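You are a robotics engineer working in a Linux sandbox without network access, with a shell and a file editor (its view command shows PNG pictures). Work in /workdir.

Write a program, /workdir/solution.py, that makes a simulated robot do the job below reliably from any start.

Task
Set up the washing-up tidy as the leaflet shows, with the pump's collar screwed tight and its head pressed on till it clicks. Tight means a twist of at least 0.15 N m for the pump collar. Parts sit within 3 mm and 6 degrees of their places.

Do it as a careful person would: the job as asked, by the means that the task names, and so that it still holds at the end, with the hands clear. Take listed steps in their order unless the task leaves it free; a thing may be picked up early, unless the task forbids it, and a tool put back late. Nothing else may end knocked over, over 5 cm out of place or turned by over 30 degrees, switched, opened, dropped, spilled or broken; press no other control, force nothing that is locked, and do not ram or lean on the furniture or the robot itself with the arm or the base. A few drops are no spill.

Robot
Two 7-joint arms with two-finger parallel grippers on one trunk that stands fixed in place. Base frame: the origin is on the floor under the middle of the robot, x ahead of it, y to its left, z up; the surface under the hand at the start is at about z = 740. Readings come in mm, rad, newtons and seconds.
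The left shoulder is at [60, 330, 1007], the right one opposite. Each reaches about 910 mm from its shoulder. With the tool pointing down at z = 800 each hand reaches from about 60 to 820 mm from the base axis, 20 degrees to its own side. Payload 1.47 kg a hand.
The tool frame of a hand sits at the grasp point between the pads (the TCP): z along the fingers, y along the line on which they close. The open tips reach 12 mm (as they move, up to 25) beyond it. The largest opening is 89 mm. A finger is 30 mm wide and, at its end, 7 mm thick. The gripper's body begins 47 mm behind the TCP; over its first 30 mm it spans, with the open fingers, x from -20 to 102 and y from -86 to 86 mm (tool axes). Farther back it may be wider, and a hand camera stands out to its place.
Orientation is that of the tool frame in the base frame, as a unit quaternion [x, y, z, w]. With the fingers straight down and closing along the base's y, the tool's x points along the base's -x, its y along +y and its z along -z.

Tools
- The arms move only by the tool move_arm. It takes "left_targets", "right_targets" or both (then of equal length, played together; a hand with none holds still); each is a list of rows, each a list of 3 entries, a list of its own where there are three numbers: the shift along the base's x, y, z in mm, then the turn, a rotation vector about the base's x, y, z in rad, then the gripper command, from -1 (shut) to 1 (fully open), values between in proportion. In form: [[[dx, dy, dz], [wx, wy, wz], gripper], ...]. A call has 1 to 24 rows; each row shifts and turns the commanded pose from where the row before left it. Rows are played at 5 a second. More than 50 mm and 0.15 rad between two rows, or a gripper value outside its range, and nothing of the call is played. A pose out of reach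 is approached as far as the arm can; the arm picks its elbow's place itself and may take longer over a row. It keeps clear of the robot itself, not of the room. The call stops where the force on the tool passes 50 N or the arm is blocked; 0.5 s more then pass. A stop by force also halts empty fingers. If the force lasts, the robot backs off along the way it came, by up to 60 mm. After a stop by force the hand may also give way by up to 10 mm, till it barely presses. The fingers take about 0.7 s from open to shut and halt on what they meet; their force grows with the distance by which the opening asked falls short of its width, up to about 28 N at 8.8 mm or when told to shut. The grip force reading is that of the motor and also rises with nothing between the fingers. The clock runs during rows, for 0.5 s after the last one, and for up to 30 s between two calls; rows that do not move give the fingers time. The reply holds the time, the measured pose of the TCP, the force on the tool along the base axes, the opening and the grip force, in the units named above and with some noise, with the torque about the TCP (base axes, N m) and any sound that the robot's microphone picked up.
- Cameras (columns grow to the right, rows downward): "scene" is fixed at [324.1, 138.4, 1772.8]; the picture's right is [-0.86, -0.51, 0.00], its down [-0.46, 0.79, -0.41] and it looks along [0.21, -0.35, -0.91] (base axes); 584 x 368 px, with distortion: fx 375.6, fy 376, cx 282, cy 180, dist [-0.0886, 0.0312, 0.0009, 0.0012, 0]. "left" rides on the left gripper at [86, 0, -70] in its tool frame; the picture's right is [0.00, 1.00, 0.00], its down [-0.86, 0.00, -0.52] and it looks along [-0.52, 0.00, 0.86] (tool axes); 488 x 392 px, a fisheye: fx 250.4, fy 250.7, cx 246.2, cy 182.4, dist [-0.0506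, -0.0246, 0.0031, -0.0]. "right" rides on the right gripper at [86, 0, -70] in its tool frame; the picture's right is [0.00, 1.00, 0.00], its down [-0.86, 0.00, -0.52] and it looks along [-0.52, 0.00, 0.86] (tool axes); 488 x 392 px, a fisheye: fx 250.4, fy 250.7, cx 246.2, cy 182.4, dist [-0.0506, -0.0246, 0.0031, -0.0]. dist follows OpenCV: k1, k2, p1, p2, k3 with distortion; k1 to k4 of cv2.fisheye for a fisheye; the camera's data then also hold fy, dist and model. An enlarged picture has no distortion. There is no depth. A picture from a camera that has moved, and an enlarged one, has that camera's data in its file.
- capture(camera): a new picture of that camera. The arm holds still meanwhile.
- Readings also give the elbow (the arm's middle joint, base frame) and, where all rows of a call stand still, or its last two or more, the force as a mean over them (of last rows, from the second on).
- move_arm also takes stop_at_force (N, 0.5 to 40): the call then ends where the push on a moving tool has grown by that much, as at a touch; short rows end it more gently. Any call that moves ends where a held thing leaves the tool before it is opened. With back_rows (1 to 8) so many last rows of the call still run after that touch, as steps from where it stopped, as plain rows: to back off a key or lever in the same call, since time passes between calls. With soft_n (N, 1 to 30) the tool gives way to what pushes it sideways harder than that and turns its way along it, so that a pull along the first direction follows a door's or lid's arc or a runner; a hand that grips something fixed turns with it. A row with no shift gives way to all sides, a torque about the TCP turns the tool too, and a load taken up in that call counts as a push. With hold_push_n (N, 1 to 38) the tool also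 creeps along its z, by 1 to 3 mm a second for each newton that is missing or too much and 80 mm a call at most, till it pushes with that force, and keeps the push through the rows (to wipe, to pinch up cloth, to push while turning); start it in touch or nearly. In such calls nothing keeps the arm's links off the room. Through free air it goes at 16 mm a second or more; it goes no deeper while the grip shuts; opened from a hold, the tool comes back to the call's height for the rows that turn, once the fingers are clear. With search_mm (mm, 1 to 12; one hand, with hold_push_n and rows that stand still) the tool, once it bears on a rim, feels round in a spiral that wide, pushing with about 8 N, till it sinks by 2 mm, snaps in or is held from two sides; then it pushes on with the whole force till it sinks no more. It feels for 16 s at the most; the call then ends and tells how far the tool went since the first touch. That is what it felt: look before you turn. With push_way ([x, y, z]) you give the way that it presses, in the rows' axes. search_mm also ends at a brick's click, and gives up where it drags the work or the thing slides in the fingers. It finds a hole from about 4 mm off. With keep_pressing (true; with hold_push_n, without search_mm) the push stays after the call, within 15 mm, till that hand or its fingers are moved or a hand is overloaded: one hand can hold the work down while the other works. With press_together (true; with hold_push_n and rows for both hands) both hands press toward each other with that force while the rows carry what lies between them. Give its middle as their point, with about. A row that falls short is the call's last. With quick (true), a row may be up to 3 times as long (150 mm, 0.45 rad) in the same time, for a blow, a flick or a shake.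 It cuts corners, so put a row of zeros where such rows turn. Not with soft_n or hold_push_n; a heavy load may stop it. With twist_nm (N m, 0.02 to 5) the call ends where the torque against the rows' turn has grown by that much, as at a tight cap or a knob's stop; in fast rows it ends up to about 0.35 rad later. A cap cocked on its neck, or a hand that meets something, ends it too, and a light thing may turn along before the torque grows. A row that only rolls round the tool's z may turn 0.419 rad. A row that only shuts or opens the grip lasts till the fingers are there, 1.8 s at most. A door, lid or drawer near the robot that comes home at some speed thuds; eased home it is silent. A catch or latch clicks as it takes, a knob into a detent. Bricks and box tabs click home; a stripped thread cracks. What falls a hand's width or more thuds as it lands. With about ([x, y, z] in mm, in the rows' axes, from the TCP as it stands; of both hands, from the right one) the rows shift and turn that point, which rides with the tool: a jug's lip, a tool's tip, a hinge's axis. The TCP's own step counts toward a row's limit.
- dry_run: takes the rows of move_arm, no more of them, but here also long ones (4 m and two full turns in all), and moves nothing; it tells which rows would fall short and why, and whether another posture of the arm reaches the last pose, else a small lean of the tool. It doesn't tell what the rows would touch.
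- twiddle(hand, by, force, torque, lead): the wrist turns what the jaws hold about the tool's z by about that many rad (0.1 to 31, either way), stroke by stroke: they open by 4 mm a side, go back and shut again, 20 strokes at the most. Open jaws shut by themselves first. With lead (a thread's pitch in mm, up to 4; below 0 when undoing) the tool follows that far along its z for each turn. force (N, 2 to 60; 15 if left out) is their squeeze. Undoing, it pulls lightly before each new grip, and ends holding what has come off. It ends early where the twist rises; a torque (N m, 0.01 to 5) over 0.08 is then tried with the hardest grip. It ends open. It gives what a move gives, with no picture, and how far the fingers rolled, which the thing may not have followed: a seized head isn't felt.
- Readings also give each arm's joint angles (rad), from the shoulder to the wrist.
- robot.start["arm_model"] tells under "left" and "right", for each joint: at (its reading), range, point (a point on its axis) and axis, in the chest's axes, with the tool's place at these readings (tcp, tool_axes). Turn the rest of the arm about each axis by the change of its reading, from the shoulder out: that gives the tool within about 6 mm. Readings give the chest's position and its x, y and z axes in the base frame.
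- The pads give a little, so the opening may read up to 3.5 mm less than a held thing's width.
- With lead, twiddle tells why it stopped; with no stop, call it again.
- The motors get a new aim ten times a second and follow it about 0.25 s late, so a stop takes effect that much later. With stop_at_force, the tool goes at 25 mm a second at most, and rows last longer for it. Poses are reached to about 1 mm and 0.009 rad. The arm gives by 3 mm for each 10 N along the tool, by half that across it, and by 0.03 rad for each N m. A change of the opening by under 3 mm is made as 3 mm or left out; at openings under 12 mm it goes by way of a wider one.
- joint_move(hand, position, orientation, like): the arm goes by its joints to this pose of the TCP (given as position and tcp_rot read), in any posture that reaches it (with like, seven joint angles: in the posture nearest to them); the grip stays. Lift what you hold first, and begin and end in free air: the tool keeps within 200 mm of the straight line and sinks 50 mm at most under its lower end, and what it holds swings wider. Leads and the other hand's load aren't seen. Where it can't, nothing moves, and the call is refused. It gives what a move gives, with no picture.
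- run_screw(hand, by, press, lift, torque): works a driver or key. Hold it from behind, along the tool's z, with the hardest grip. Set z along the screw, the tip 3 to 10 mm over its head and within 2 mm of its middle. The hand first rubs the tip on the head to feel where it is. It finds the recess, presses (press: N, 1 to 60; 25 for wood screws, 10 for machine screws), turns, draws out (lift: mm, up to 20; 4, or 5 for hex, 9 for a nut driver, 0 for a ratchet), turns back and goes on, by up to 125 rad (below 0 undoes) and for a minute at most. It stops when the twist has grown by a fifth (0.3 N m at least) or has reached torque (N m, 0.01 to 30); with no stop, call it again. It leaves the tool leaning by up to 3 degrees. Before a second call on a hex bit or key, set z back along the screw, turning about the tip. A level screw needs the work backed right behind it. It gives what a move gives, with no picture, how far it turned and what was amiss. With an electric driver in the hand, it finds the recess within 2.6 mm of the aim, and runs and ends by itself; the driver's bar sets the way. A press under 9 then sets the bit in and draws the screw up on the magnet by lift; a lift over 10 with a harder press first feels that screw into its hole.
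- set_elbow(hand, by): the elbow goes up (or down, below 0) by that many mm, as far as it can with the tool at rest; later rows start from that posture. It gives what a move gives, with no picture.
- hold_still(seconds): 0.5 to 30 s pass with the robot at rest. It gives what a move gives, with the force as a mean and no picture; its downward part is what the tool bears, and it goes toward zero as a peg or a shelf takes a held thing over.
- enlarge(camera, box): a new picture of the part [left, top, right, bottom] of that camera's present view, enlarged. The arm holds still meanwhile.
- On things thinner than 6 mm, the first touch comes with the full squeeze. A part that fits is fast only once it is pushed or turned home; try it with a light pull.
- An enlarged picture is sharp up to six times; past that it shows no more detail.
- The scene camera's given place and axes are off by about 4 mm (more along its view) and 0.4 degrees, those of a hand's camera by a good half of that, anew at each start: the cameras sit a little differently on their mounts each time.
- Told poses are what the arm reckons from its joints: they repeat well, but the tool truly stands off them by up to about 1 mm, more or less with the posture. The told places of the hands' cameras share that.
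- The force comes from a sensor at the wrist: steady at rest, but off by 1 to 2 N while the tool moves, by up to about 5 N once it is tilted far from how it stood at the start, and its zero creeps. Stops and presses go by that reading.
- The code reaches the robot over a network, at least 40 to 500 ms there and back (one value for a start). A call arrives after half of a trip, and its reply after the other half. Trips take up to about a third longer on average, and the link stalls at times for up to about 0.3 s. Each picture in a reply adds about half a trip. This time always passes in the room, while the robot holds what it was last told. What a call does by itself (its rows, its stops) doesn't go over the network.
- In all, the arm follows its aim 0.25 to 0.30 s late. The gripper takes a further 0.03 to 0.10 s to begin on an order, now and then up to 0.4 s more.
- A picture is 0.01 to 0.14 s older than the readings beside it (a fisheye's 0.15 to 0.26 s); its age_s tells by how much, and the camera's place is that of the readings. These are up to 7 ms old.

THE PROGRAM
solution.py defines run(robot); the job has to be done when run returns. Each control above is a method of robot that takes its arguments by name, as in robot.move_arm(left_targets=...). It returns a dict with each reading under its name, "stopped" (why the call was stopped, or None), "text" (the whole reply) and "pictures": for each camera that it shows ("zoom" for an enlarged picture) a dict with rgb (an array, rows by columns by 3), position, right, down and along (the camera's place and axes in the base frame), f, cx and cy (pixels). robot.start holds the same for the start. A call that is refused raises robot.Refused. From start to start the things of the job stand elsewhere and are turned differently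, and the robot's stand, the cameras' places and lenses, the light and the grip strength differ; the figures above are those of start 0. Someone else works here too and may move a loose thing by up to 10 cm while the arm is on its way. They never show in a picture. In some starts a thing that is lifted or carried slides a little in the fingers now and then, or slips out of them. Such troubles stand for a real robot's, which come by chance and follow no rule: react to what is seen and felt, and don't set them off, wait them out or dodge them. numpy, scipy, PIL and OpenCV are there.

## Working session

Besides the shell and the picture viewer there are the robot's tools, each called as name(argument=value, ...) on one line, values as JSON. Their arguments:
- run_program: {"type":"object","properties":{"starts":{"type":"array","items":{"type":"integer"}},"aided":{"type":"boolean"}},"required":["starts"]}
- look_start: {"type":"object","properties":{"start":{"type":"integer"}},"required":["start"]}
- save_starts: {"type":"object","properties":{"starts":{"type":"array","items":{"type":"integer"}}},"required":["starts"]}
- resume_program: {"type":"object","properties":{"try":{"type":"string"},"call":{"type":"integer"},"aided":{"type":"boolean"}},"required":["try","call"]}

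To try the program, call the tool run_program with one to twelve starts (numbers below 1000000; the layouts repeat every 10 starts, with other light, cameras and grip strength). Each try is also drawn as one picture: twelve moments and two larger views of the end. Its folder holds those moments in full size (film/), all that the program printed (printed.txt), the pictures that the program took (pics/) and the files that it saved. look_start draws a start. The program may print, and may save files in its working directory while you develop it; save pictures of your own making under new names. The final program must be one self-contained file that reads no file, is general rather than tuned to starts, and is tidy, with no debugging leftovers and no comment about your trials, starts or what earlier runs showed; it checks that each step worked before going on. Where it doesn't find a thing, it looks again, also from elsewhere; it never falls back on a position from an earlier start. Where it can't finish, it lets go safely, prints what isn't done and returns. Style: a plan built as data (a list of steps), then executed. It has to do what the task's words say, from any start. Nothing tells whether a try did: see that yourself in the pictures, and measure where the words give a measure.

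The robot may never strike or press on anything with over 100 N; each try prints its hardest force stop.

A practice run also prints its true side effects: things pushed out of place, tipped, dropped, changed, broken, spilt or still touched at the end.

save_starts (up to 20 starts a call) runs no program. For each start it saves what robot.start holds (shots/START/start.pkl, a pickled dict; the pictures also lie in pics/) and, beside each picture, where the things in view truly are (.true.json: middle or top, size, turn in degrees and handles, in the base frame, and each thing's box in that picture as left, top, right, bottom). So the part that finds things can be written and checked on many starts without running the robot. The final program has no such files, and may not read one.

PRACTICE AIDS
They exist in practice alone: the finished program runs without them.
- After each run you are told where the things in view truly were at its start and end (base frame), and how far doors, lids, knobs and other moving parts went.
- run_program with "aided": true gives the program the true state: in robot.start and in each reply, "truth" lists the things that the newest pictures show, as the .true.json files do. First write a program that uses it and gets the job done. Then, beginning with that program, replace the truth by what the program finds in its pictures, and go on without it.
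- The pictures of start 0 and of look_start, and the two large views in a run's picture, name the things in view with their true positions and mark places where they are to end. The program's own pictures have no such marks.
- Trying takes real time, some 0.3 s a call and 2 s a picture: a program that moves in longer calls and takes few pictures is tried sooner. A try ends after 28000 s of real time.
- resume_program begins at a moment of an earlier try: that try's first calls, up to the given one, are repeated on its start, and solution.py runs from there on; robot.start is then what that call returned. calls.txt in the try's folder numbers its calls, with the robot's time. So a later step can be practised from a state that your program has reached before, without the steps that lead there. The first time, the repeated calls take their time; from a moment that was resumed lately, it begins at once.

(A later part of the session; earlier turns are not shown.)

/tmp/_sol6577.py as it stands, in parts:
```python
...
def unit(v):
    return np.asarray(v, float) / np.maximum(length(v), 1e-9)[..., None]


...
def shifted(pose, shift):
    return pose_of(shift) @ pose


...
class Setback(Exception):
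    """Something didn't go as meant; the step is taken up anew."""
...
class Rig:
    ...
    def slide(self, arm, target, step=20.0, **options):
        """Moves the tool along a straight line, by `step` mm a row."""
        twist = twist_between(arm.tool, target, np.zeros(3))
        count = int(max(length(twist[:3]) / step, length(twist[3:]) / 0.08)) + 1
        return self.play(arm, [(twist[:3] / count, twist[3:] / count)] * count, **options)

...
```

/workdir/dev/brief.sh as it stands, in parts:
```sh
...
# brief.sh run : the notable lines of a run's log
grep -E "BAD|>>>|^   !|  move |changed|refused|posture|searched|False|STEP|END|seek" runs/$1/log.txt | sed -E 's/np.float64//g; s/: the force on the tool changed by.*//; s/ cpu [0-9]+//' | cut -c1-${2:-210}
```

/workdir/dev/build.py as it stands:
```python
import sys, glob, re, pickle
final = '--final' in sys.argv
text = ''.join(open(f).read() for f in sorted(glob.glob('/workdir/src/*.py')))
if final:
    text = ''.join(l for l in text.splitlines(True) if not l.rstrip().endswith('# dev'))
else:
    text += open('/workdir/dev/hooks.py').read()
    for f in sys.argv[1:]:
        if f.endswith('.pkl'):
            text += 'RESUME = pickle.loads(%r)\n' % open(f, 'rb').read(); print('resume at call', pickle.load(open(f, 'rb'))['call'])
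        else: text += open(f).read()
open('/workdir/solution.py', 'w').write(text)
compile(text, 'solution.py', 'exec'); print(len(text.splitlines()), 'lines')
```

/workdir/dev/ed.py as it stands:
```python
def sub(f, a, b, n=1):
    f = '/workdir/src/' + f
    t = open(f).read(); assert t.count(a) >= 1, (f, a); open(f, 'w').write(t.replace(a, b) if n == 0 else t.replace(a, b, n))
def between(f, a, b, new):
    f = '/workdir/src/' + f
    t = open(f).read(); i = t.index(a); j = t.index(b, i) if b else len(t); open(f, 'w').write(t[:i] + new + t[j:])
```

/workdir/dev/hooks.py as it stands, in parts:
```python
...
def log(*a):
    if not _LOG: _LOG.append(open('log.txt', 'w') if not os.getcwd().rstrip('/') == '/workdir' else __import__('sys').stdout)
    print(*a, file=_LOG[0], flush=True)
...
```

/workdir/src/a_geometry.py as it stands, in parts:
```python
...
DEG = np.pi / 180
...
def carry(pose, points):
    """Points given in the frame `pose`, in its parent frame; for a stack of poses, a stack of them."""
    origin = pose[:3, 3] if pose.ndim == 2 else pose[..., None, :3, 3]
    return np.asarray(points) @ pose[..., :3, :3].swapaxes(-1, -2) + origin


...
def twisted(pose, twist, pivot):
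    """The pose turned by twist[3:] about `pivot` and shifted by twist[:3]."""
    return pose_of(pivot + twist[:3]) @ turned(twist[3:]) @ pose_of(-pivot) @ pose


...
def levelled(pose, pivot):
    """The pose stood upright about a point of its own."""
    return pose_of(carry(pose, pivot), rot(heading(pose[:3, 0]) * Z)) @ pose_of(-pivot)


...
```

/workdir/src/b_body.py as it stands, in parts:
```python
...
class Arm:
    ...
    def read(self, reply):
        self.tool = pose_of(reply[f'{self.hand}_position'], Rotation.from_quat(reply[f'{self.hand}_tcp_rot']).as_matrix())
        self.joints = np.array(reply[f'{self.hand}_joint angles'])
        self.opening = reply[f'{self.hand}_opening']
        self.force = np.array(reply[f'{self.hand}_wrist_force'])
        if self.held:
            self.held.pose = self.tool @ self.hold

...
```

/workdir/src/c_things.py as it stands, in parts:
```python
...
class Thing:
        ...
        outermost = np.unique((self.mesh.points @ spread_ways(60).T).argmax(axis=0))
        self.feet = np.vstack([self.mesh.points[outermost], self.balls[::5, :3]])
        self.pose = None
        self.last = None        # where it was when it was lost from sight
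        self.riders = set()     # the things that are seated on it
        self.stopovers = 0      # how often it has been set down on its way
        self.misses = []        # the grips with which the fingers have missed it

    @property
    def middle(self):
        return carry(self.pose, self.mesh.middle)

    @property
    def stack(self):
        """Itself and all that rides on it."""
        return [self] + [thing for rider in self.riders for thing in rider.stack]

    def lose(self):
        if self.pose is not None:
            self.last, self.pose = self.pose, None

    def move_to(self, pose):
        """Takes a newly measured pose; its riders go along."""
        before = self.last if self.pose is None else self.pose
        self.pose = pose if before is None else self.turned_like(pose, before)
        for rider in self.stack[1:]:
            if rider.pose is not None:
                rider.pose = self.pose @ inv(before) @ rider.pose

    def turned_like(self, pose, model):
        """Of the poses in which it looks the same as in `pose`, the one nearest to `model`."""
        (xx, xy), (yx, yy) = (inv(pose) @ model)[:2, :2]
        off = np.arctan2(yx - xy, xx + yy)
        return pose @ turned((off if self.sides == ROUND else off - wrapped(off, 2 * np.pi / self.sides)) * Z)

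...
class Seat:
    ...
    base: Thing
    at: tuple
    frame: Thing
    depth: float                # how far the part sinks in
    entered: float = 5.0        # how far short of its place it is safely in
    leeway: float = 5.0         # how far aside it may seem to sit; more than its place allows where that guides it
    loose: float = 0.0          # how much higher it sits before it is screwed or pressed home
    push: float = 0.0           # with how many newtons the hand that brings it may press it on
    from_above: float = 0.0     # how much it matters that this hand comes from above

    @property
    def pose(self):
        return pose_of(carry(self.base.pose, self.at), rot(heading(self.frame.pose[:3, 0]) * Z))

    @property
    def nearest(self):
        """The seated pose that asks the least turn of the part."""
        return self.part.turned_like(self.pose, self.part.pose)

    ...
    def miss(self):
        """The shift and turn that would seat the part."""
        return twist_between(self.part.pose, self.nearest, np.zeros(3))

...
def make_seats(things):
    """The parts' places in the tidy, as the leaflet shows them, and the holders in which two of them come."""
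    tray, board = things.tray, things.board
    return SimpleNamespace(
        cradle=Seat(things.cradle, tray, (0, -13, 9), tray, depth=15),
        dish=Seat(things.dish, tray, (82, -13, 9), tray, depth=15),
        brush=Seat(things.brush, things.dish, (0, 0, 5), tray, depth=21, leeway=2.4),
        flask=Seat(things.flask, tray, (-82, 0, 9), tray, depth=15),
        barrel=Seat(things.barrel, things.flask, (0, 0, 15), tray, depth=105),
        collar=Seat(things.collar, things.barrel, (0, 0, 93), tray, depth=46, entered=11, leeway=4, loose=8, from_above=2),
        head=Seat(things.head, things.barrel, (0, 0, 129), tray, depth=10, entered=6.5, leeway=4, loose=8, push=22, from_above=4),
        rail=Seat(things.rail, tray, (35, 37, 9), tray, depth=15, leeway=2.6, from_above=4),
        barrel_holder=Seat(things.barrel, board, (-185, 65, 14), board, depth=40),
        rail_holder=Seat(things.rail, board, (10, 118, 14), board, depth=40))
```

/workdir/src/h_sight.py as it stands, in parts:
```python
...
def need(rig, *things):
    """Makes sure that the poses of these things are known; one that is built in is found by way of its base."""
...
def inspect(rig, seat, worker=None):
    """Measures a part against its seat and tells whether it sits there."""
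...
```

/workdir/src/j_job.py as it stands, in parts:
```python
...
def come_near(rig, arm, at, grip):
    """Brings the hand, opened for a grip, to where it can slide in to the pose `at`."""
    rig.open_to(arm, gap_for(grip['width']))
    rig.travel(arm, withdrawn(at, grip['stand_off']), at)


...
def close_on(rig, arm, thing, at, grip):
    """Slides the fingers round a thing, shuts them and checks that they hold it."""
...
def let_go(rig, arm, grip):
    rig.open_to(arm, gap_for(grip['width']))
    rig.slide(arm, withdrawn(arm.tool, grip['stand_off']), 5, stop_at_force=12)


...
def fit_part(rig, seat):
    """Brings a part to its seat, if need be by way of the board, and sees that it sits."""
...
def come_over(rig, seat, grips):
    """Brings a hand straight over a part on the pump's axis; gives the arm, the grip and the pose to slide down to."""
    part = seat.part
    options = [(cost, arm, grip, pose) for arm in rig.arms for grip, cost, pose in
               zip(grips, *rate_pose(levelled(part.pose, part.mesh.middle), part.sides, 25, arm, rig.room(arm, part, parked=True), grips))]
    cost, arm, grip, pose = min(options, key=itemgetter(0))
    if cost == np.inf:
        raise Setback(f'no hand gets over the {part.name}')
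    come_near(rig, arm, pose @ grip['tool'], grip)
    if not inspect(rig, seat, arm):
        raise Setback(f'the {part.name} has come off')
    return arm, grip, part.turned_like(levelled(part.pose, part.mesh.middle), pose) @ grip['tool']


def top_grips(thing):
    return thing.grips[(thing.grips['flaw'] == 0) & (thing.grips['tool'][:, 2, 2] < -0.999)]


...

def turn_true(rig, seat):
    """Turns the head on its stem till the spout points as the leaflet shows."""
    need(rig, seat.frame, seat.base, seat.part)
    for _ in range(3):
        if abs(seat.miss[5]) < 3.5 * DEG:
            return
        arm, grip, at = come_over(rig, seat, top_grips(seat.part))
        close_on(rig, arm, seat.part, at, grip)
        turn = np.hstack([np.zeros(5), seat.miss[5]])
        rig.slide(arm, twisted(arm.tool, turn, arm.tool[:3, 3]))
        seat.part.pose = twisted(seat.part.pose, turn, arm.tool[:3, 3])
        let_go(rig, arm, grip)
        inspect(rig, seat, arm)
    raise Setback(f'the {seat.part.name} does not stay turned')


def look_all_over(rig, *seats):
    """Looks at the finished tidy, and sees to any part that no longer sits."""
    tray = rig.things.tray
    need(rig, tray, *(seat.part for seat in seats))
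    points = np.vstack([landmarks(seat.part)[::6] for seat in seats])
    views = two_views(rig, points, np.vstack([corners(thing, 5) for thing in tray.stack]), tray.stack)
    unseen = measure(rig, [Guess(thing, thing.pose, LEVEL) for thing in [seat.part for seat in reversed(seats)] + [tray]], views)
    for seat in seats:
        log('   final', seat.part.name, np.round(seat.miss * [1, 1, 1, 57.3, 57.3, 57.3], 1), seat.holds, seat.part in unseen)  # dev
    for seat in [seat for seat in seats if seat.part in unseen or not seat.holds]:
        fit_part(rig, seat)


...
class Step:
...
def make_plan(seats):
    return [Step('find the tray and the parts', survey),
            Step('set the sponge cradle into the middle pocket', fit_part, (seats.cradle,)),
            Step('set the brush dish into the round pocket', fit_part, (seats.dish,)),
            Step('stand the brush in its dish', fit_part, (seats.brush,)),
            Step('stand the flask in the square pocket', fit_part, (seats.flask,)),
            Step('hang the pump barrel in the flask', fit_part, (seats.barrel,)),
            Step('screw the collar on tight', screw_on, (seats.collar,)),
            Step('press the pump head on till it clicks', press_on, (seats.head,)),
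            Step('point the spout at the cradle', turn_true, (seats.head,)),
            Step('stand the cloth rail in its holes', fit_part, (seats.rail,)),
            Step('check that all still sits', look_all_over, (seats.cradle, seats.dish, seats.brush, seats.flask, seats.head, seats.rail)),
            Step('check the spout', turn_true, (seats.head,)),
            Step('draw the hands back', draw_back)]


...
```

resume_program(try="029_start46", call=334, aided=true)

```text
start 46: the program crashed; ended at 1113 s after 234 calls; force stops 0; side effects: none; picture: runs/031_start46/film.png
truly, at the start (base frame, mm): sponge cradle middle [479.0, -146.0, 771.0], turned -129.0 degrees; brush dish middle [616.0, -155.0, 763.0], turned -90.0 degrees; palm brush middle [689.0, -70.0, 786.0], turned -99.0 degrees; square flask middle [569.0, 290.0, 810.0], turned -84.0 degrees; pump barrel middle [651.0, 245.0, 823.0], turned -90.0 degrees; cloth rail middle [704.0, 50.0, 823.0], turned -90.0 degrees; pump collar middle [707.0, 265.0, 759.0], turned 93.0 degrees; pump head middle [789.0, 45.0, 751.0], turned 120.0 degrees; tidy tray middle [561.0, 60.0, 762.0], turned -90.0 degrees; tidy parts board middle [586.0, 60.0, 767.0], turned -90.0 degrees
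truly, at the end (base frame, mm): sponge cradle middle [548.0, 60.0, 780.0], turned -90.0 degrees; brush dish middle [548.0, -21.0, 772.0], turned 100.0 degrees; palm brush middle [549.0, -21.0, 800.0], turned -25.0 degrees; square flask middle [561.0, 142.0, 819.0], turned -89.0 degrees; pump barrel middle [561.0, 143.0, 843.0], turned 122.0 degrees; cloth rail middle [603.0, 25.0, 828.0], turned -90.0 degrees; pump collar middle [561.0, 142.0, 876.0], turned -95.0 degrees; pump head middle [561.0, 125.0, 914.0], turned -91.0 degrees; tidy tray middle [561.0, 60.0, 762.0], turned -90.0 degrees; tidy parts board middle [586.0, 60.0, 767.0], turned -90.0 degrees; tidy leaflet middle [861.0, -223.0, 873.0], turned -86.0 degrees
0 0 [(598.0, 0), (598.0, 0), (598.0, 0)]
1 1 [(599.0, 1), 'o5.9', 'o5.9', 'o5.9', 'o8.1', 'o11.9', 'o17.3', (598.0, 0), (598.0, 0)]
2 2 [(599.0, 1), (596.0, 1), (596.0, 1)]
3 0 [(599.0, 1), (598.0, 0), (598.0, 0)]
4 1 [(599.0, 1), 'o5.9', 'o5.9', 'o5.9', 'o8.1', 'o11.9', 'o17.3', (602.0, 3), (603.0, 5)]
5 2 [(599.0, 1), (596.0, 1), (596.0, 2)]
6 0 [(599.0, 1), (598.0, 0), (598.0, 0)]
7 1 [(603.0, 5), 'o4.1', 'o4.1', 'o5.9', 'o7.6', 'o12.4', 'o17.3', (605.0, 6), (598.0, 0)]
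8 2 [(599.0, 1), (601.0, 3), (601.0, 3)]
9 0 [(599.0, 1), (598.0, 0), (598.0, 0)]
10 1 [(599.0, 1), 'o5.7', 'o5.7', 'o5.9', 'o8.1', 'o11.9', 'o16.7', (600.0, 2), (600.0, 2)]
11 2 [(603.0, 5), (603.0, 5), (603.0, 5)]
Traceback (most recent call last):
  File "solution.py", line 2117, in run
    if not perform(rig, step):
           ~~~~~~~^^^^^^^^^^^
  File "solution.py", line 2102, in perform
    step.action(rig, *step.seats)
    ~~~~~~~~~~~^^^^^^^^^^^^^^^^^^
  File "solution.py", line 1966, in fit_part
    put_in(rig, seat, move)
    ~~~~~~^^^^^^^^^^^^^^^^^
  File "solution.py", line 1917, in put_in
    return let_go(rig, arm, move.grip)
  File "solution.py", line 2227, in let_go
    raise KeyError
KeyError
```

```bash
cd /workdir; head -14 runs/031_start46/printed.txt
```

```text
0 0 [(598.0, 0), (598.0, 0), (598.0, 0)]
1 1 [(599.0, 1), 'o5.9', 'o5.9', 'o5.9', 'o8.1', 'o11.9', 'o17.3', (598.0, 0), (598.0, 0)]
2 2 [(599.0, 1), (596.0, 1), (596.0, 1)]
3 0 [(599.0, 1), (598.0, 0), (598.0, 0)]
4 1 [(599.0, 1), 'o5.9', 'o5.9', 'o5.9', 'o8.1', 'o11.9', 'o17.3', (602.0, 3), (603.0, 5)]
5 2 [(599.0, 1), (596.0, 1), (596.0, 2)]
6 0 [(599.0, 1), (598.0, 0), (598.0, 0)]
7 1 [(603.0, 5), 'o4.1', 'o4.1', 'o5.9', 'o7.6', 'o12.4', 'o17.3', (605.0, 6), (598.0, 0)]
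8 2 [(599.0, 1), (601.0, 3), (601.0, 3)]
9 0 [(599.0, 1), (598.0, 0), (598.0, 0)]
10 1 [(599.0, 1), 'o5.7', 'o5.7', 'o5.9', 'o8.1', 'o11.9', 'o16.7', (600.0, 2), (600.0, 2)]
11 2 [(603.0, 5), (603.0, 5), (603.0, 5)]
Traceback (most recent call last):
```

```bash
cd /workdir; cat > /tmp/e.py <<'E'
exec(open('/workdir/dev/ed.py').read())
between('j_job.py', 'def turn_true(rig, seat):', 'def look_all_over', '''def set_true(rig, seat):
    """Sees that a part sits; where it is turned or leans, it is gripped and set straight as it stands."""
    need(rig, seat.frame, seat.base, seat.part)
    if not seat.holds:
        fit_part(rig, seat)
    for _ in range(4):
        if not seat.askew.any():
            return
        arm, grip, at = come_over(rig, seat, top_grips(seat.part))
        if seat.askew.any():
            close_on(rig, arm, seat.part, at, grip)
            turn, foot = seat.askew, seat.part.pose[:3, 3]
            rig.slide(arm, twisted(arm.tool, turn, foot), 3)
            seat.part.pose = twisted(seat.part.pose, turn, foot)
            let_go(rig, arm, grip)
            inspect(rig, seat, arm)
    raise Setback(f'the {seat.part.name} does not stay straight')


''')
sub('j_job.py', '''    for seat in [seat for seat in seats if seat.part in unseen or not seat.holds]:
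        fit_part(rig, seat)
''', '''    for seat in seats:
        if seat.part in unseen:
            inspect(rig, seat)
        set_true(rig, seat)
''')
sub('j_job.py', "return arm, grip, part.turned_like(levelled(part.pose, part.mesh.middle), pose) @ grip['tool']",
    "return arm, grip, part.turned_like(levelled(part.pose, carry(grip['tool'], 15 * Z)), pose) @ grip['tool']")
sub('j_job.py', "    come_near(rig, arm, pose @ grip['tool'], grip)\n    if not inspect", "    come_near(rig, arm, pose @ grip['tool'], grip)\n    if not inspect")
sub('j_job.py', 'over a part on the pump\'s axis; gives', 'over a seated part; gives')
sub('j_job.py', "turn_true, (seats.head,)),\n            Step('stand the cloth", "set_true, (seats.head,)),\n            Step('stand the cloth")
sub('j_job.py', "            Step('check that all", "            Step('set the cloth rail upright', set_true, (seats.rail,)),\n            Step('check that all")
sub('j_job.py', "            Step('check the spout', turn_true, (seats.head,)),\n", "")
sub('c_things.py', '''    from_above: float = 0.0     # how much it matters that this hand comes from above
''', '''    from_above: float = 0.0     # how much it matters that this hand comes from above
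    slack: tuple = np.inf       # by how many degrees it may stay turned about x, y and z, where its place lets it turn
''')
sub('c_things.py', '''    @property
    def likely_poses(self):''', '''    @property
    def askew(self):
        """The turn that sets the seated part straight; none where it is straight enough."""
        return np.hstack([np.zeros(3), np.where(np.abs(self.miss[3:]) > np.multiply(self.slack, DEG), self.miss[3:], 0)])

    @property
    def likely_poses(self):''')
sub('c_things.py', "loose=8, push=22, from_above=4),", "loose=8, push=22, from_above=4,\n                  slack=(np.inf, np.inf, 3.5)),")
sub('c_things.py', "depth=15, leeway=2.6, from_above=4),", "depth=15, leeway=8, from_above=4, slack=(np.inf, 1.3, np.inf)),")
E
python3 /tmp/e.py; grep -n "def twisted" -A8 src/a_geometry.py; grep -n "def twist_between" -A6 src/a_geometry.py; grep -n "def levelled" -A8 src/a_geometry.py; grep -n "def carry" -A6 src/a_geometry.py; sed -n '/^class Guess/,$p' src/d_vision.py
```

```text
77:def twisted(pose, twist, pivot):
78-    """The pose turned by twist[3:] about `pivot` and shifted by twist[:3]."""
79-    return pose_of(pivot + twist[:3]) @ turned(twist[3:]) @ pose_of(-pivot) @ pose
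80-
81-
82-def twist_between(before, after, point):
83-    """The shift of a point of a body, and the body's turn, from one pose to another."""
84-    return np.hstack([carry(after, point) - carry(before, point), rotvec_of(after[:3, :3] @ before[:3, :3].T)])
85-
82:def twist_between(before, after, point):
83-    """The shift of a point of a body, and the body's turn, from one pose to another."""
84-    return np.hstack([carry(after, point) - carry(before, point), rotvec_of(after[:3, :3] @ before[:3, :3].T)])
85-
86-
87-def angle_between(a, b):
88-    return np.arccos(np.clip((unit(a) * unit(b)).sum(axis=-1), -1, 1))
96:def levelled(pose, pivot):
97-    """The pose stood upright about a point of its own."""
98-    return pose_of(carry(pose, pivot), rot(heading(pose[:3, 0]) * Z)) @ pose_of(-pivot)
99-
100-
101-def spread_ways(count):
102-    """Directions spread evenly over all sides."""
103-    heights, turns = np.linspace(-1, 1, 2 * count + 1)[1::2], 2.4 * np.arange(count)
104-    return np.column_stack([np.sqrt(1 - heights ** 2)[:, None] * np.column_stack([np.cos(turns), np.sin(turns)]), heights])
57:def carry(pose, points):
58-    """Points given in the frame `pose`, in its parent frame; for a stack of poses, a stack of them."""
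59-    origin = pose[:3, 3] if pose.ndim == 2 else pose[..., None, :3, 3]
60-    return np.asarray(points) @ pose[..., :3, :3].swapaxes(-1, -2) + origin
61-
62-
63-def shifted(pose, shift):
class Guess:
    """A thing's pose and how far it may be off: along x, y, z and about them."""
    thing: Thing
    pose: np.ndarray
    slack: np.ndarray
    rivals: list = ()           # other poses from which it may be found
    ground: callable = None     # gives the height under which none of its points can be
    scores: np.ndarray = None   # for each view, the share of its visible edges that the picture bears out
    shares: np.ndarray = None   # for each view, the share of its edges that should be visible
    spans: np.ndarray = None    # for each view, the length of those edges

    @property
    def body(self):
        return self.thing.mesh, self.pose

    @property
    def middle(self):
        return carry(self.pose, self.thing.mesh.middle)

    @property
    def score(self):
        return float(self.scores @ self.shares / (self.shares.sum() + 0.03))

    @property
    def gain(self):
        """The length of edge that it explains beyond chance."""
        return float((self.scores - 0.22) @ self.spans)

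    def sunken(self):
        """For its points that are under the ground: how a shift and turn would raise them, and how deep they are."""
        points = carry(self.pose, self.thing.feet)
        depths = self.ground(points) - points[:, 2] - 0.5
        arms = points[depths > 0] - self.middle
        return np.hstack([np.broadcast_to(Z, arms.shape), np.cross(arms, Z)]), depths[depths > 0]


LOOSE = np.array([6, 6, 6, 0.15, 0.15, 0.15])
LEVEL = np.array([6, 6, 3, 0.003, 0.003, 0.1])
GROUNDED = np.array([6, 6, 0.4, 0.003, 0.003, 0.1])
CAMERA_SLACK = np.full(3, 0.6)
MOUNT_SLACK = np.array([3, 3, 3, 0.006, 0.006, 0.006])
WIDE, FINE = (5, 3.5, 2.4), (1.6, 1.0, 0.6, 0.4)
KEPT, SURE = 0.33, 0.42     # the scores from which a thing counts as still in its place, and as found anew
PLAIN, CLEAR = 0.58, 0.8    # those from which no other place is tried for it, and no other fit


def fit(guesses, views, others, blurs, calibrate=False, count=260):
    """Moves the guesses till their edges lie on those of the pictures, and scores them.

    Each camera may be a little off as well; `calibrate` also finds how the cameras sit on their mounts.
    """
    arms = list(dict.fromkeys(view.arm for view in views)) if calibrate else []
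    starts, offsets = [guess.pose for guess in guesses], np.zeros((len(views), 3))
    slack = np.hstack([guess.slack for guess in guesses] + [CAMERA_SLACK] * len(views) + [MOUNT_SLACK] * len(arms))
    first_view, first_mount = 6 * len(guesses), 6 * len(guesses) + 3 * len(views)
    for view in views:
        view.pose = view.told @ view.arm.mount
    for blur in blurs:
        matches = [[Match(view, *guess.body, 3 * blur, others + [g.body for g in guesses if g is not guess], count)
                    for view in views] for guess in guesses]
        for _ in range(3):
            gone = np.hstack([twist_between(start, guess.pose, guess.thing.mesh.middle) for start, guess in zip(starts, guesses)]
                             + [offsets.ravel()] + [twist_between(np.eye(4), arm.mount, np.zeros(3)) for arm in arms])
            stiffness, force = np.diag(slack ** -2.0), -gone / slack ** 2
            for i, guess in enumerate(guesses):
                guess.scores = np.zeros(len(views))
                guess.shares, guess.spans = np.transpose([(match.share, match.span) for match in matches[i]])
                if guess.ground:
                    effects, depths = guess.sunken()
                    stiffness[6 * i:6 * i + 6, 6 * i:6 * i + 6] += effects.T @ effects / 0.3 ** 2
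                    force[6 * i:6 * i + 6] += effects.T @ depths / 0.3 ** 2
                for k, view in enumerate(views):
                    if len(matches[i][k].points) < 8:
                        continue
                    gaps, weights, pulls, points = matches[i][k].misses(guess.pose, blur)
                    effects = np.zeros((len(gaps), len(slack)))
                    effects[:, 6 * i:6 * i + 6] = np.hstack([pulls, np.cross(points - guess.middle, pulls)])
                    effects[:, first_view + 3 * k:first_view + 3 * k + 3] = -pulls
                    if calibrate:
                        at, axes = first_mount + 6 * arms.index(view.arm), view.pose[:3, :3]
                        effects[:, at:at + 6] = -np.hstack([pulls @ axes, np.cross(points - view.eye, pulls) @ axes])
                    weighted = effects.T * weights / (2 * blur) ** 2
                    stiffness, force = stiffness + weighted @ effects, force + weighted @ gaps
                    guess.scores[k] = weights.mean()
            step = 1.2 * np.linalg.solve(stiffness, force)
            for guess, twist in zip(guesses, step[:first_view].reshape(-1, 6)):
                guess.pose = twisted(guess.pose, twist, guess.middle)
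            for arm, twist in zip(arms, step[first_mount:].reshape(-1, 6)):
                arm.mount = arm.mount @ pose_of(twist[:3], rot(twist[3:]))
            offsets += step[first_view:first_mount].reshape(-1, 3)
            for view, offset in zip(views, offsets):
                view.pose = shifted(view.told @ view.arm.mount, offset)
    return guesses


def refit(guess, views, others):
    """The best of several fits: from the guess, from its rivals, and from all round the best of these."""
    def better(best, pose, blurs):
        if best.score > CLEAR:
            return best
        other, = fit([replace(guess, pose=pose)], views, others, blurs, count=180)
        return other if other.score > best.score + 0.02 else best

    found, = fit([replace(guess)], views, others, FINE, count=180)
    for pose in [guess.pose, *guess.rivals]:
        found = better(found, pose, WIDE + FINE)
    for pose in [shifted(found.pose, by * axis) for axis, slack in zip((X, Y, Z), guess.slack) for by in (-2.5, 2.5) if slack > 1]:
        found = better(found, pose, FINE[1:])
    return found
```

```bash
cd /workdir; sed -i 's/slack=(np.inf, 1.3, np.inf)/slack=(1.3, 1.3, np.inf)/' src/c_things.py; cat > dev/x_press.py <<'E'

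_seats = make_seats
def make_seats(things):
    s = _seats(things); s.head.push = 0; return s
def meddle(at, seat, attempt):
    return twisted(at, np.array([0, 0, 0, 0, 0, 9 * DEG]), seat.pose[:3, 3]) if 'head' in seat.part.name else at
E
cat > dev/x_aside.py <<'E'

def meddle(at, seat, attempt):
    off = {'pump collar': 3.2, 'pump head': 2.2, 'cloth rail': 2.6, 'pump barrel': 4}.get(seat.part.name, 2.6)
    log('   MEDDLE', off, attempt)
    return shifted(at, off * unit(np.array([0.8, 0.6, 0])))
E
cat > dev/x_tray.py <<'E'

SHIFTS = {'sponge cradle': (20, 70), 'flask': (-30, -60), 'pump collar': (40, 60), 'cloth rail': (-20, 60)}
_put_in = put_in
def put_in(rig, seat, move):
    if seat.part.name in SHIFTS:
        s = np.append(SHIFTS.pop(seat.part.name), 0); log('   SHIFT tray belief', s)
        rig.things.tray.move_to(shifted(rig.things.tray.pose, s)); move.end = shifted(move.end, s)
    _put_in(rig, seat, move)
E
python3 dev/build.py dev/x_press.py runs/029_start44/state7.pkl
```

```text
resume at call 317
2221 lines
```

resume_program(try="029_start44", call=317)

```text
start 44: the program ran to its end; ended at 818 s after 153 calls; force stops 0; side effects: none; picture: runs/032_start44/film.png
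truly, at the start (base frame, mm): sponge cradle middle [538.0, -250.0, 771.0], turned -18.0 degrees; brush dish middle [773.0, 35.0, 753.0], turned 82.0 degrees; palm brush middle [645.0, -180.0, 786.0], turned -32.0 degrees; square flask middle [575.0, 270.0, 810.0], turned -65.0 degrees; pump barrel middle [651.0, 195.0, 823.0], turned -90.0 degrees; cloth rail middle [704.0, 0.0, 823.0], turned -90.0 degrees; pump collar middle [736.0, 138.0, 754.0], turned -104.0 degrees; pump head middle [657.0, 104.0, 761.0], turned -4.0 degrees; tidy tray middle [561.0, 10.0, 762.0], turned -90.0 degrees; tidy parts board middle [586.0, 10.0, 767.0], turned -90.0 degrees
truly, at the end (base frame, mm): sponge cradle middle [548.0, 10.0, 780.0], turned 90.0 degrees; brush dish middle [548.0, -72.0, 772.0], turned -121.0 degrees; palm brush middle [549.0, -71.0, 800.0], turned -63.0 degrees; square flask middle [561.0, 92.0, 819.0], turned -2.0 degrees; pump barrel middle [561.0, 93.0, 843.0], turned 135.0 degrees; cloth rail middle [598.0, -25.0, 828.0], turned -90.0 degrees; pump collar middle [561.0, 92.0, 876.0], turned -83.0 degrees; pump head middle [560.0, 75.0, 914.0], turned -92.0 degrees
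stand the cloth rail in its holes: the cloth rail slipped out of the fingers
The washing-up tidy is set up.
```

```bash
cd /workdir; cut -c1-130 runs/032_start44/log.txt | sed -E 's/: the force on the tool changed by.*//; s/ score.*//' | grep -v "^   \[.*\(tray\|final\)" | head -70; python3 dev/build.py dev/x_aside.py runs/029_start40/state1.pkl
```

```text
start
STEP 7 press the pump head on till it clicks call 318 t 586.5 cpu 1
  move pump head left cost 0.8 w 24 flaw 0.0 seat | tilt 7 az -169 cam 11 -> tilt 8 az 105 cam -75 at [561.  93. 905.] up [0. 0. 1
   [0] pump head mid [658.3 103.6 761.3] tilt 0.0 yaw -4.0
   gripped 23.1 of 23.5 off [ 0.5 -0.5 -0.7] force [ 0.1 -0.3  0.6]
   [1] pump head mid [658.2 103.5 787. ] tilt 0.6 yaw -3.5
  move pump head left cost 0.2 w 24 flaw 0.0 seat | tilt 7 az -169 cam 11 -> tilt 7 az 101 cam -76 at [561.  93. 905.] up [0. 0. 1
   [2] pump head mid [561.   75.8 934.3] tilt 0.5 yaw -90.1
   [3] pump barrel mid [560.3  92.1 844. ] tilt 0.0 yaw 58.9
   miss [ -0.9  -1.1 -19.9  -0.3   0.4   0.1]
   ! call 344 t 630 move_arm 6 stopped in row 4 (left hand)
   bears at [ 0.1 -0.2  7.7 -0.   0.  -0.3] force [ 0.  -0.8  1.4]
   bears at [ 0.2 -0.1  5.4 -0.  -0.3  0.3] force [-0.1 -0.6  0.4]
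   [4] pump head mid [563.5  74.5 920.6] tilt 0.3 yaw -80.3
   [5] pump barrel mid [560.6  91.7 845.2] tilt 0.0 yaw 60.8
   seated miss [ 0.   0.  -4.7  0.3 -0.1 -9.7] True
   [6] pump head mid [564.4  74.4 920.6] tilt 0.5 yaw -80.4
   [7] pump barrel mid [561.4  91.6 845. ] tilt 0.0 yaw 60.2
   seated miss [-0.1  0.1 -5.   0.4 -0.3 -9.6] True
   bears at [ 0.2  0.4 -0.   0.1  0.1  0.1] force [0.1 0.  0.5]
   push [ 0.3 -0.2  0. ] [-0.8  0.6  4.5] 0
   push [ 0.2 -0.1 -0.1] [-1.4  0.5  8.3] 0
   push [ 0.6 -0.8 -1.1] [-1.5  1.1 11.2] 0
   push [ 0.4 -0.5 -1.5] [-1.8  1.  13.9] 0
   ! call 368 t 661 move_arm   HEARD  snap
   push [ 0.4 -0.2 -6. ] [ 0.6 -0.3 10.3] 1
   ease [-0.6  0.1 -5.8] [ 1.9 -1.   4.7]
   ease [-0.2  0.4 -5.7] [ 1.4 -1.1  2.1]
   [8] pump head mid [564.5  74.7 915. ] tilt 0.6 yaw -80.4
   [9] pump barrel mid [561.6  91.9 845.2] tilt 0.0 yaw 60.2
   seated miss [ 0.1  0.1  0.8  0.3 -0.5 -9.6] True
STEP 8 point the spout at the cradle call 374 t 665.2 cpu 16
   [10] pump head mid [564.3  74.4 914.8] tilt 0.2 yaw -80.5
   [11] pump barrel mid [561.5  91.2 845.4] tilt 0.0 yaw 60.3
   seated miss [ 0.1 -0.4  1.1  0.  -0.2 -9.5] True
   gripped 23.7 of 23.5 off [-0.8 -0.2 -0.5] force [0.1 0.6 0.1]
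   [12] pump head mid [561.3  74.5 915.2] tilt 0.4 yaw -92.1
   [13] pump barrel mid [562.   91.6 845.6] tilt 0.0 yaw 59.5
   seated miss [ 0.  -0.3  0.8 -0.4  0.1  2.1] True
STEP 9 stand the cloth rail in its holes call 388 t 685.3 cpu 18
  move cloth rail right cost 1.1 w 6 flaw 0.0 seat | tilt 15 az -0 cam 90 -> tilt 15 az 0 cam 90 at [600. -26. 759.] up [0. 0. 1.]
   [14] cloth rail mid [705.1   0.8 824. ] tilt 0.2 yaw -90.0
   gripped 6.0 of 6.0 off [ 0.7 -0.3  0. ] force [-0.7  0.5  0.6]
   ! call 399 t 707 move_arm 12 stopped in row 8 (right hand): the held thing left the tool; the commanded pose is now the measure
>>> stand the cloth rail in its holes: the cloth rail slipped out of the fingers
  seek cloth rail [([705.0, 0.0, 822.0], 0.6)]
   [15] cloth rail mid [704.9  -0.6 822.8] tilt 0.1 yaw -89.7
  move cloth rail right cost 1.1 w 6 flaw 0.0 seat | tilt 15 az 0 cam 90 -> tilt 15 az 0 cam 90 at [600. -26. 759.] up [0. 0. 1.]
   [16] cloth rail mid [705.2   0.2 822.4] tilt 0.2 yaw -89.7
   gripped 5.7 of 6.0 off [-0.3  0.1  0.5] force [-0.6  0.   0.5]
   [17] cloth rail mid [704.8  -1.1 879.9] tilt 0.1 yaw -89.7
  move cloth rail right cost 0.9 w 6 flaw 0.0 seat | tilt 15 az 1 cam 90 -> tilt 15 az 1 cam 90 at [600. -26. 759.] up [0. 0. 1.]
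   [18] cloth rail mid [600.5 -24.9 850.6] tilt 0.2 yaw -89.1
   miss [ -1.4  -1.1 -23.3   0.2  -0.   -1.3]
   bears at [-0.3  1.2  0.8 -0.2 -0.1  0.1] force [0.1 0.5 0.6]
   [20] cloth rail mid [602.  -24.6 828.3] tilt 2.4 yaw -90.0
   seated miss [ 0.1 -0.4  0.  -0.2 -2.4  0.1] True
STEP 10 set the cloth rail upright call 445 t 777.6 cpu 37
   [22] cloth rail mid [602.7 -25.9 828.2] tilt 1.6 yaw -90.1
   seated miss [-1.7  1.2 -0.4  0.5 -1.5  0.1] True
   gripped 5.7 of 6.0 off [-0.1  0.2 -0.7] force [ 0.9  0.3 -0.2]
   [24] cloth rail mid [599.2 -25.7 828.2] tilt 0.4 yaw -90.1
   seated miss [-0.1  0.7 -0.2  0.2  0.4  0.1] True
STEP 11 check that all still sits call 462 t 801.1 cpu 39
   [26] cloth rail mid [598.7 -25.7 829.2] tilt 0.2 yaw -90.0
   [27] pump head mid [560.5  74.8 915.2] tilt 0.5 yaw -92.2
   [28] flask mid [561.7  92.  820.6] tilt 0.3 yaw -92.7
   [29] palm brush mid [549.5 -72.  801.7] tilt 0.3 yaw -75.8
   [30] brush dish mid [549.  -72.4 772.8] tilt 0.2 yaw 102.3
   [31] sponge cradle mid [548.5   7.6 780.4] tilt 0.6 yaw -89.6
resume at call 93
2220 lines
```

resume_program(try="029_start40", call=93)

```text
start 40: the program ran to its end; ended at 950 s after 477 calls; force stops 0; side effects: none; picture: runs/033_start40/film.png
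truly, at the start (base frame, mm): sponge cradle middle [460.0, -304.0, 771.0], turned 124.0 degrees; brush dish middle [616.0, -305.0, 763.0], turned -90.0 degrees; palm brush middle [766.0, -261.0, 773.0], turned -93.0 degrees; square flask middle [546.0, 151.0, 810.0], turned -166.0 degrees; pump barrel middle [651.0, 95.0, 823.0], turned -90.0 degrees; cloth rail middle [704.0, -100.0, 823.0], turned -90.0 degrees; pump collar middle [803.0, -93.0, 749.0], turned -58.0 degrees; pump head middle [748.0, 75.0, 751.0], turned -24.0 degrees; tidy tray middle [561.0, -90.0, 762.0], turned -90.0 degrees; tidy parts board middle [586.0, -90.0, 767.0], turned -90.0 degrees
truly, at the end (base frame, mm): sponge cradle middle [549.0, -89.0, 780.0], turned 90.0 degrees; brush dish middle [549.0, -171.0, 772.0], turned 170.0 degrees; palm brush middle [550.0, -169.0, 800.0], turned 4.0 degrees; square flask middle [562.0, -7.0, 819.0], turned 90.0 degrees; pump barrel middle [562.0, -7.0, 843.0], turned 0.0 degrees; cloth rail middle [599.0, -125.0, 828.0], turned 90.0 degrees; pump collar middle [562.0, -7.0, 876.0], turned 170.0 degrees; pump head middle [562.0, -25.0, 914.0], turned -90.0 degrees
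set the cloth rail upright: the cloth rail has come off
The washing-up tidy is set up.
```

```bash
cd /workdir; grep -E "STEP|MEDDLE|bears|>>>|seated|HEARD|twiddle|BAD" runs/033_start40/log.txt | cut -c1-110 | sed -E 's/: the force on the tool changed by.*//; s/ score.*//; s/  +/ /g' | head -90; python3 dev/build.py dev/x_tray.py runs/029_start43/state1.pkl
```

```text
STEP 1 set the sponge cradle into the middle pocket call 94 t 158.4 cpu 1
 MEDDLE 2.6 0
 bears at [ 0.5 0.7 15.5 0.2 -0.2 0.2] force [-0.2 0. 0.5]
 bears at [-0.1 0.5 15.9 -0.3 -0. -0.4] force [0.1 0.2 0.1]
 bears at [ 0.3 -0.5 15.6 0.1 -0.1 -0. ] force [0.1 0.2 0.4]
 MEDDLE 2.6 6
 bears at [ 1. 0.1 16. 0. 0.2 -0.1] force [-0.1 0. 0.5]
 bears at [ 0.3 0.1 15.9 0.1 0.1 0. ] force [-0.4 -0.5 0.6]
 bears at [-1. -0.3 15.7 0. -0.1 -0.1] force [-0.7 -0.3 1.2]
 bears at [ 0.4 0.4 15.6 0. -0.3 0. ] force [-0.4 -0.1 0.3]
 bears at [-0.5 -0.2 15.8 -0. -0.2 -0.1] force [0.2 0.2 0.8]
 bears at [ 0.6 0.2 15.8 0. -0.1 -0.1] force [-0.6 -0.5 0.9]
 bears at [ 0.6 -0.1 15.8 -0. -0. 0.5] force [-0.4 -0.5 0.3]
 bears at [ 0.2 0.1 15.7 -0. 0.1 -0.1] force [-0.1 -0.4 0.1]
 bears at [ 0. 0. 15.7 -0. -0. -0.1] force [-0.3 -0.4 0.7]
 bears at [-0.3 -1.3 14.3 -0. 0.1 -0.1] force [-0.7 -0.5 0.1]
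 bears at [ 0.1 0.1 14.4 -0. -0. 0.1] force [-0.7 -0.6 0.7]
 bears at [ 0. 0. 14.4 -0. 0.1 0.1] force [-0.7 -0.4 0.4]
 bears at [ 0.1 -0.5 0.8 -0. -0. 0.1] force [-0.5 -1.3 0.3]
 seated miss [-0.4 -0.6 -0.2 0.1 -0.1 0.1] True
STEP 2 set the brush dish into the round pocket call 155 t 235.7 cpu 13
 MEDDLE 2.6 0
 bears at [ 0.2 0.2 14.5 0. 0.4 0.1] force [-1. -0.6 0.3]
 bears at [-0.8 -0.3 13.6 0.2 -0.1 -0.4] force [-1.1 -0.5 0.1]
 bears at [ 0.1 0. 13.7 0.2 -0.1 -0.4] force [-1.3 -0.6 0.5]
 MEDDLE 2.6 6
 bears at [-0.5 -0.5 13.3 -0.3 0.5 0. ] force [-1.2 0. 0. ]
 bears at [-0.2 -0.1 13.3 -0. -0. 0. ] force [-0.9 -0.2 0.3]
 bears at [-0.1 0. 13.2 -0. -0. 0. ] force [-1. -0.3 0. ]
 bears at [-0.7 0. 15.5 -0.1 -0.3 -0. ] force [-1. -0.1 0.1]
 bears at [ 0. 0.1 15.5 -0.1 -0.3 -0. ] force [-1.1 -0.2 0.3]
 bears at [-0.1 -0.5 15.2 0.4 -0.1 0. ] force [-1.1 -0.5 0.2]
 bears at [ 0.8 0.2 16.1 -0.1 -0.3 -0. ] force [-0.3 -0.3 0.2]
 bears at [-0.1 0. 16.1 -0. -0.2 0.2] force [-0.8 -0.4 1.2]
 bears at [ 0.4 0.1 16.1 -0. -0.2 0.2] force [-0.5 -0.1 0.6]
 bears at [-0. -0.5 14.2 0.1 -0.1 0.1] force [-0.7 -0.5 0. ]
 bears at [-0.2 0.2 14.2 -0. -0.2 0.1] force [-1.4 -1.2 0.5]
 bears at [-0.2 -0.7 13. 0.1 -0.1 0.1] force [-1.3 -0.5 0.3]
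 bears at [-0.3 -0.7 11.7 -0. -0. 0.1] force [-0.8 -0.4 -0.5]
 bears at [ 0. 0. 1.1 -0. -0. 0.1] force [-0.9 -0.5 0.2]
 seated miss [-0.5 0.3 -0. 1.2 -0. -0. ] True
STEP 3 stand the brush in its dish call 214 t 309.8 cpu 26
 MEDDLE 2.6 0
 bears at [-0.4 0.3 1.4 0.1 0.3 -0. ] force [-1.3 0. 1.4]
 seated miss [-1.2 -1.6 -1. -0.1 0.2 0. ] True
STEP 4 stand the flask in the square pocket call 245 t 361.9 cpu 37
 MEDDLE 2.6 0
 bears at [-0.8 -0.4 0.8 -0. -0.1 -0. ] force [-0.6 -1.4 -3.2]
 seated miss [-0.6 -1.2 -0.9 -0.1 0.3 -0.2] True
STEP 5 hang the pump barrel in the flask call 277 t 412.7 cpu 46
 MEDDLE 4 0
 bears at [-0.4 -1. 1.3 -0. -0. 0. ] force [-0.9 -0.6 0.3]
 seated miss [-0.6 -1.4 0.7 -0.1 -0.2 0. ] True
STEP 6 screw the collar on tight call 310 t 468.2 cpu 56
 MEDDLE 3.2 0
 bears at [-0.1 0.8 14.8 0.3 0.1 -0. ] force [-0.7 -0.1 0.6]
 bears at [ 0.1 0. 14.7 0.3 0.1 0.1] force [-0.7 -0.3 0.5]
 bears at [ 0.3 -0.2 14.3 0.3 0.1 -0.2] force [-0.5 -0.4 0.4]
 MEDDLE 3.2 6
 bears at [ 0.8 0.3 15.6 -0.2 0. 0.2] force [-0.3 -0.2 1.2]
 bears at [-0.5 0.1 15.6 -0. -0. 0.1] force [-0.4 -0.2 0.9]
 bears at [ 0.3 -0.6 15.5 0.4 -0.1 -0.4] force [-0.2 -0.1 0.9]
 bears at [ 0.4 -0. 15.4 0.3 -0.2 0.1] force [-0.7 -0.4 1.3]
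 bears at [ 0.1 0.1 15.4 0.3 -0.2 0.1] force [-0.8 -0.6 1.2]
 bears at [-0.1 0.2 15.4 0.4 -0.3 0.1] force [-0.3 0. 0.9]
 bears at [ 0.2 -0.3 15.3 -0.2 0.1 0. ] force [-0.4 -0.1 0.8]
 bears at [ 0. 0.2 15.2 -0. -0. 0.2] force [-0.4 -0.1 0.6]
 bears at [ 0. 0.2 15.1 -0. -0. 0.2] force [-0.5 -0.1 1. ]
 bears at [ 0.2 0.2 14.3 -0. -0. 0.2] force [-0.4 0. 0.4]
 bears at [ 0.4 0.1 14.5 0.1 -0.2 0.2] force [-0.2 0. 1.1]
 bears at [-0.6 -0.3 14.3 0.3 -0.4 -0.3] force [-0.6 -0.1 0.8]
 bears at [ 0.6 0.3 13.4 0.1 0.2 0.2] force [-0.7 -0.1 1.1]
 bears at [-0.3 -0.4 13.1 0.2 -0.1 0.2] force [-1. -0.5 1.4]
 bears at [ 0. 0.3 13.2 -0.1 -0.4 -0.2] force [-0.8 -0.3 1.2]
 bears at [ 0.5 -0.2 13.1 -0.1 -0.2 0.1] force [-1.1 -0.3 1.2]
 bears at [ 0.5 0. 13.2 -0.1 -0.1 0.1] force [-1.2 -0.4 1.3]
 bears at [-0.8 -0.3 13. 0.1 -0.4 0. ] force [-0.5 -0.3 0.9]
 bears at [ 0.6 0.9 14.8 0.1 -0. 0.1] force [-0.3 -0.2 0.9]
 bears at [-0.5 -0.5 13.3 0.1 0.1 0.1] force [-1. -0.6 0.9]
 bears at [ 0.1 0.1 13.3 0.1 0.1 0.1] force [-0.8 -0.3 0.9]
 MEDDLE 3.2 9
 bears at [ 0.8 0.3 15.4 0.3 0.1 -0. ] force [-0.7 -0.2 1.3]
 bears at [-0.3 -0.3 15.3 0.3 0.1 -0. ] force [-0.7 -0.5 1. ]
 bears at [ 0. 0.1 15.1 0.2 0.1 -0.1] force [-0.5 0. 0.2]
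 bears at [ 1.1 -0.7 15.1 0.2 0.1 -0.1] force [-0.6 0. 0.8]
 bears at [-0.5 0.4 15.1 0.2 0. 0.1] force [-0.6 -0.4 0.6]
 bears at [ 0.2 0.5 15.2 -0.2 -0.1 0.1] force [-0.5 -0.2 0.6]
 bears at [ 0.9 0.2 14.1 0.3 0.1 0. ] force [-0.5 -0.2 0.4]
 bears at [-0.5 -0.3 13.7 -0.2 -0.1 -0. ] force [-0.4 -0.3 0.6]
 bears at [ 0.7 0.2 13.6 -0.3 0. -0. ] force [-0.8 -0.4 1.1]
resume at call 100
2223 lines
```

```bash
cd /workdir; awk '/STEP 10/,/STEP 11/' runs/033_start40/log.txt | cut -c1-130 | head -20
```

```text
STEP 10 set the cloth rail upright call 517 t 863.5 cpu 107
   [66] cloth rail mid [ 608.3 -119.4  828.3] tilt 2.4 yaw -91.3 score 0.53 [0.74 0.31] share [0.91 0.77] moved 9.4 
   [67] tray mid [560.9 -90.4 759.4] tilt 0.1 yaw -89.4 score 0.54 [0.74 0.5 ] share [0.19 0.52] moved 3.0 
   seated miss [-7.3 -6.4 -2.5 -0.6 -2.3  1.9] False
>>> set the cloth rail upright: the cloth rail has come off
   [68] cloth rail mid [ 601.2 -125.   828.7] tilt 2.7 yaw -89.9 score 0.61 [0.61 0.62] share [0.93 0.92] moved 9.1 
   [69] tray mid [561.4 -90.4 762.2] tilt 0.1 yaw -89.9 score 0.65 [0.69 0.67] share [0.29 0.45] moved 2.8 
   seated miss [ 0.5 -0.3 -0.3  0.1 -2.7  0. ] True
   [70] cloth rail mid [ 602.2 -124.1  827.6] tilt 2.8 yaw -89.7 score 0.62 [0.79 0.47] share [0.91 0.96] moved 1.8 
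   [71] tray mid [562.1 -89.8 761.4] tilt 0.1 yaw -89.8 score 0.47 [0.51 0.48] share [0.26 0.45] moved 1.2 
   seated miss [ 0.3 -0.9 -0.2 -0.3 -2.7 -0.1] True
   gripped 6.0 of 6.0 off [ 0.1 -0.  -0.1] force [-0.4  0.   0.6]
   [72] cloth rail mid [ 603.3 -124.5  826.1] tilt 3.0 yaw -89.6 score 0.56 [0.62 0.51] share [0.9  0.82] moved 4.7 
   [73] tray mid [562.1 -89.6 761.2] tilt 0.2 yaw -89.8 score 0.56 [0.56 0.59] share [0.33 0.57] moved 0.2 
   seated miss [-0.6 -1.3  1.2 -1.1 -2.8 -0.1] True
   [74] cloth rail mid [ 603.5 -124.2  827.8] tilt 4.0 yaw -89.7 score 0.66 [0.79 0.56] share [0.91 0.95] moved 1.7 
   [75] tray mid [562.3 -89.7 761.8] tilt 0.2 yaw -89.8 score 0.48 [0.5  0.49] share [0.34 0.45] moved 0.6 
   seated miss [ 0.7 -0.7  0.  -0.2 -4.  -0.2] True
   gripped 6.0 of 6.0 off [-0.7 -0.3  0.1] force [-0.8  0.3  0.2]
   [76] cloth rail mid [ 599.5 -124.5  827.5] tilt 0.3 yaw -89.4 score 0.64 [0.78 0.53] share [0.91 0.95] moved 0.9 
```

resume_program(try="029_start43", call=100)

```text
start 43: the program ran to its end; ended at 2091 s after 1227 calls; force stops 0; side effects: none; picture: runs/034_start43/film.png
truly, at the start (base frame, mm): sponge cradle middle [427.0, -84.0, 766.0], turned -132.0 degrees; brush dish middle [643.0, -241.0, 763.0], turned 75.0 degrees; palm brush middle [716.0, -176.0, 786.0], turned -117.0 degrees; square flask middle [541.0, 160.0, 810.0], turned -84.0 degrees; pump barrel middle [651.0, 145.0, 823.0], turned -90.0 degrees; cloth rail middle [704.0, -50.0, 823.0], turned -90.0 degrees; pump collar middle [709.0, 119.0, 759.0], turned 129.0 degrees; pump head middle [793.0, 23.0, 751.0], turned -173.0 degrees; tidy tray middle [561.0, -40.0, 762.0], turned -90.0 degrees; tidy parts board middle [586.0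, -40.0, 767.0], turned -90.0 degrees
truly, at the end (base frame, mm): sponge cradle middle [544.0, -64.0, 780.0], turned 92.0 degrees; brush dish middle [548.0, -145.0, 772.0], turned -67.0 degrees; palm brush middle [547.0, -146.0, 800.0], turned -111.0 degrees; square flask middle [556.0, 19.0, 819.0], turned 92.0 degrees; pump barrel middle [556.0, 19.0, 843.0], turned 92.0 degrees; cloth rail middle [701.0, -69.0, 823.0], turned -89.0 degrees; pump collar middle [705.0, 101.0, 759.0], turned 130.0 degrees; pump head middle [793.0, 23.0, 751.0], turned -173.0 degrees
set the sponge cradle into the middle pocket: the tray is not seen where it should be
stand the flask in the square pocket: the tray is not seen where it should be
hang the pump barrel in the flask: the pump barrel is not where it was
screw the collar on tight: the pump barrel is not seen where it should be
screw the collar on tight: the pump barrel is not to be found
screw the collar on tight: the pump barrel is not to be found
screw the collar on tight: the pump barrel is not to be found
screw the collar on tight: the pump barrel is not to be found
screw the collar on tight: the pump barrel is not to be found
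screw the collar on tight: the pump barrel is not to be found
screw the collar on tight: the pump barrel is not to be found
Not done: screw the collar on tight; press the pump head on till it clicks; point the spout at the cradle; stand the cloth rail in its holes; set the cloth rail upright; check that all still sits; draw the hands back
```

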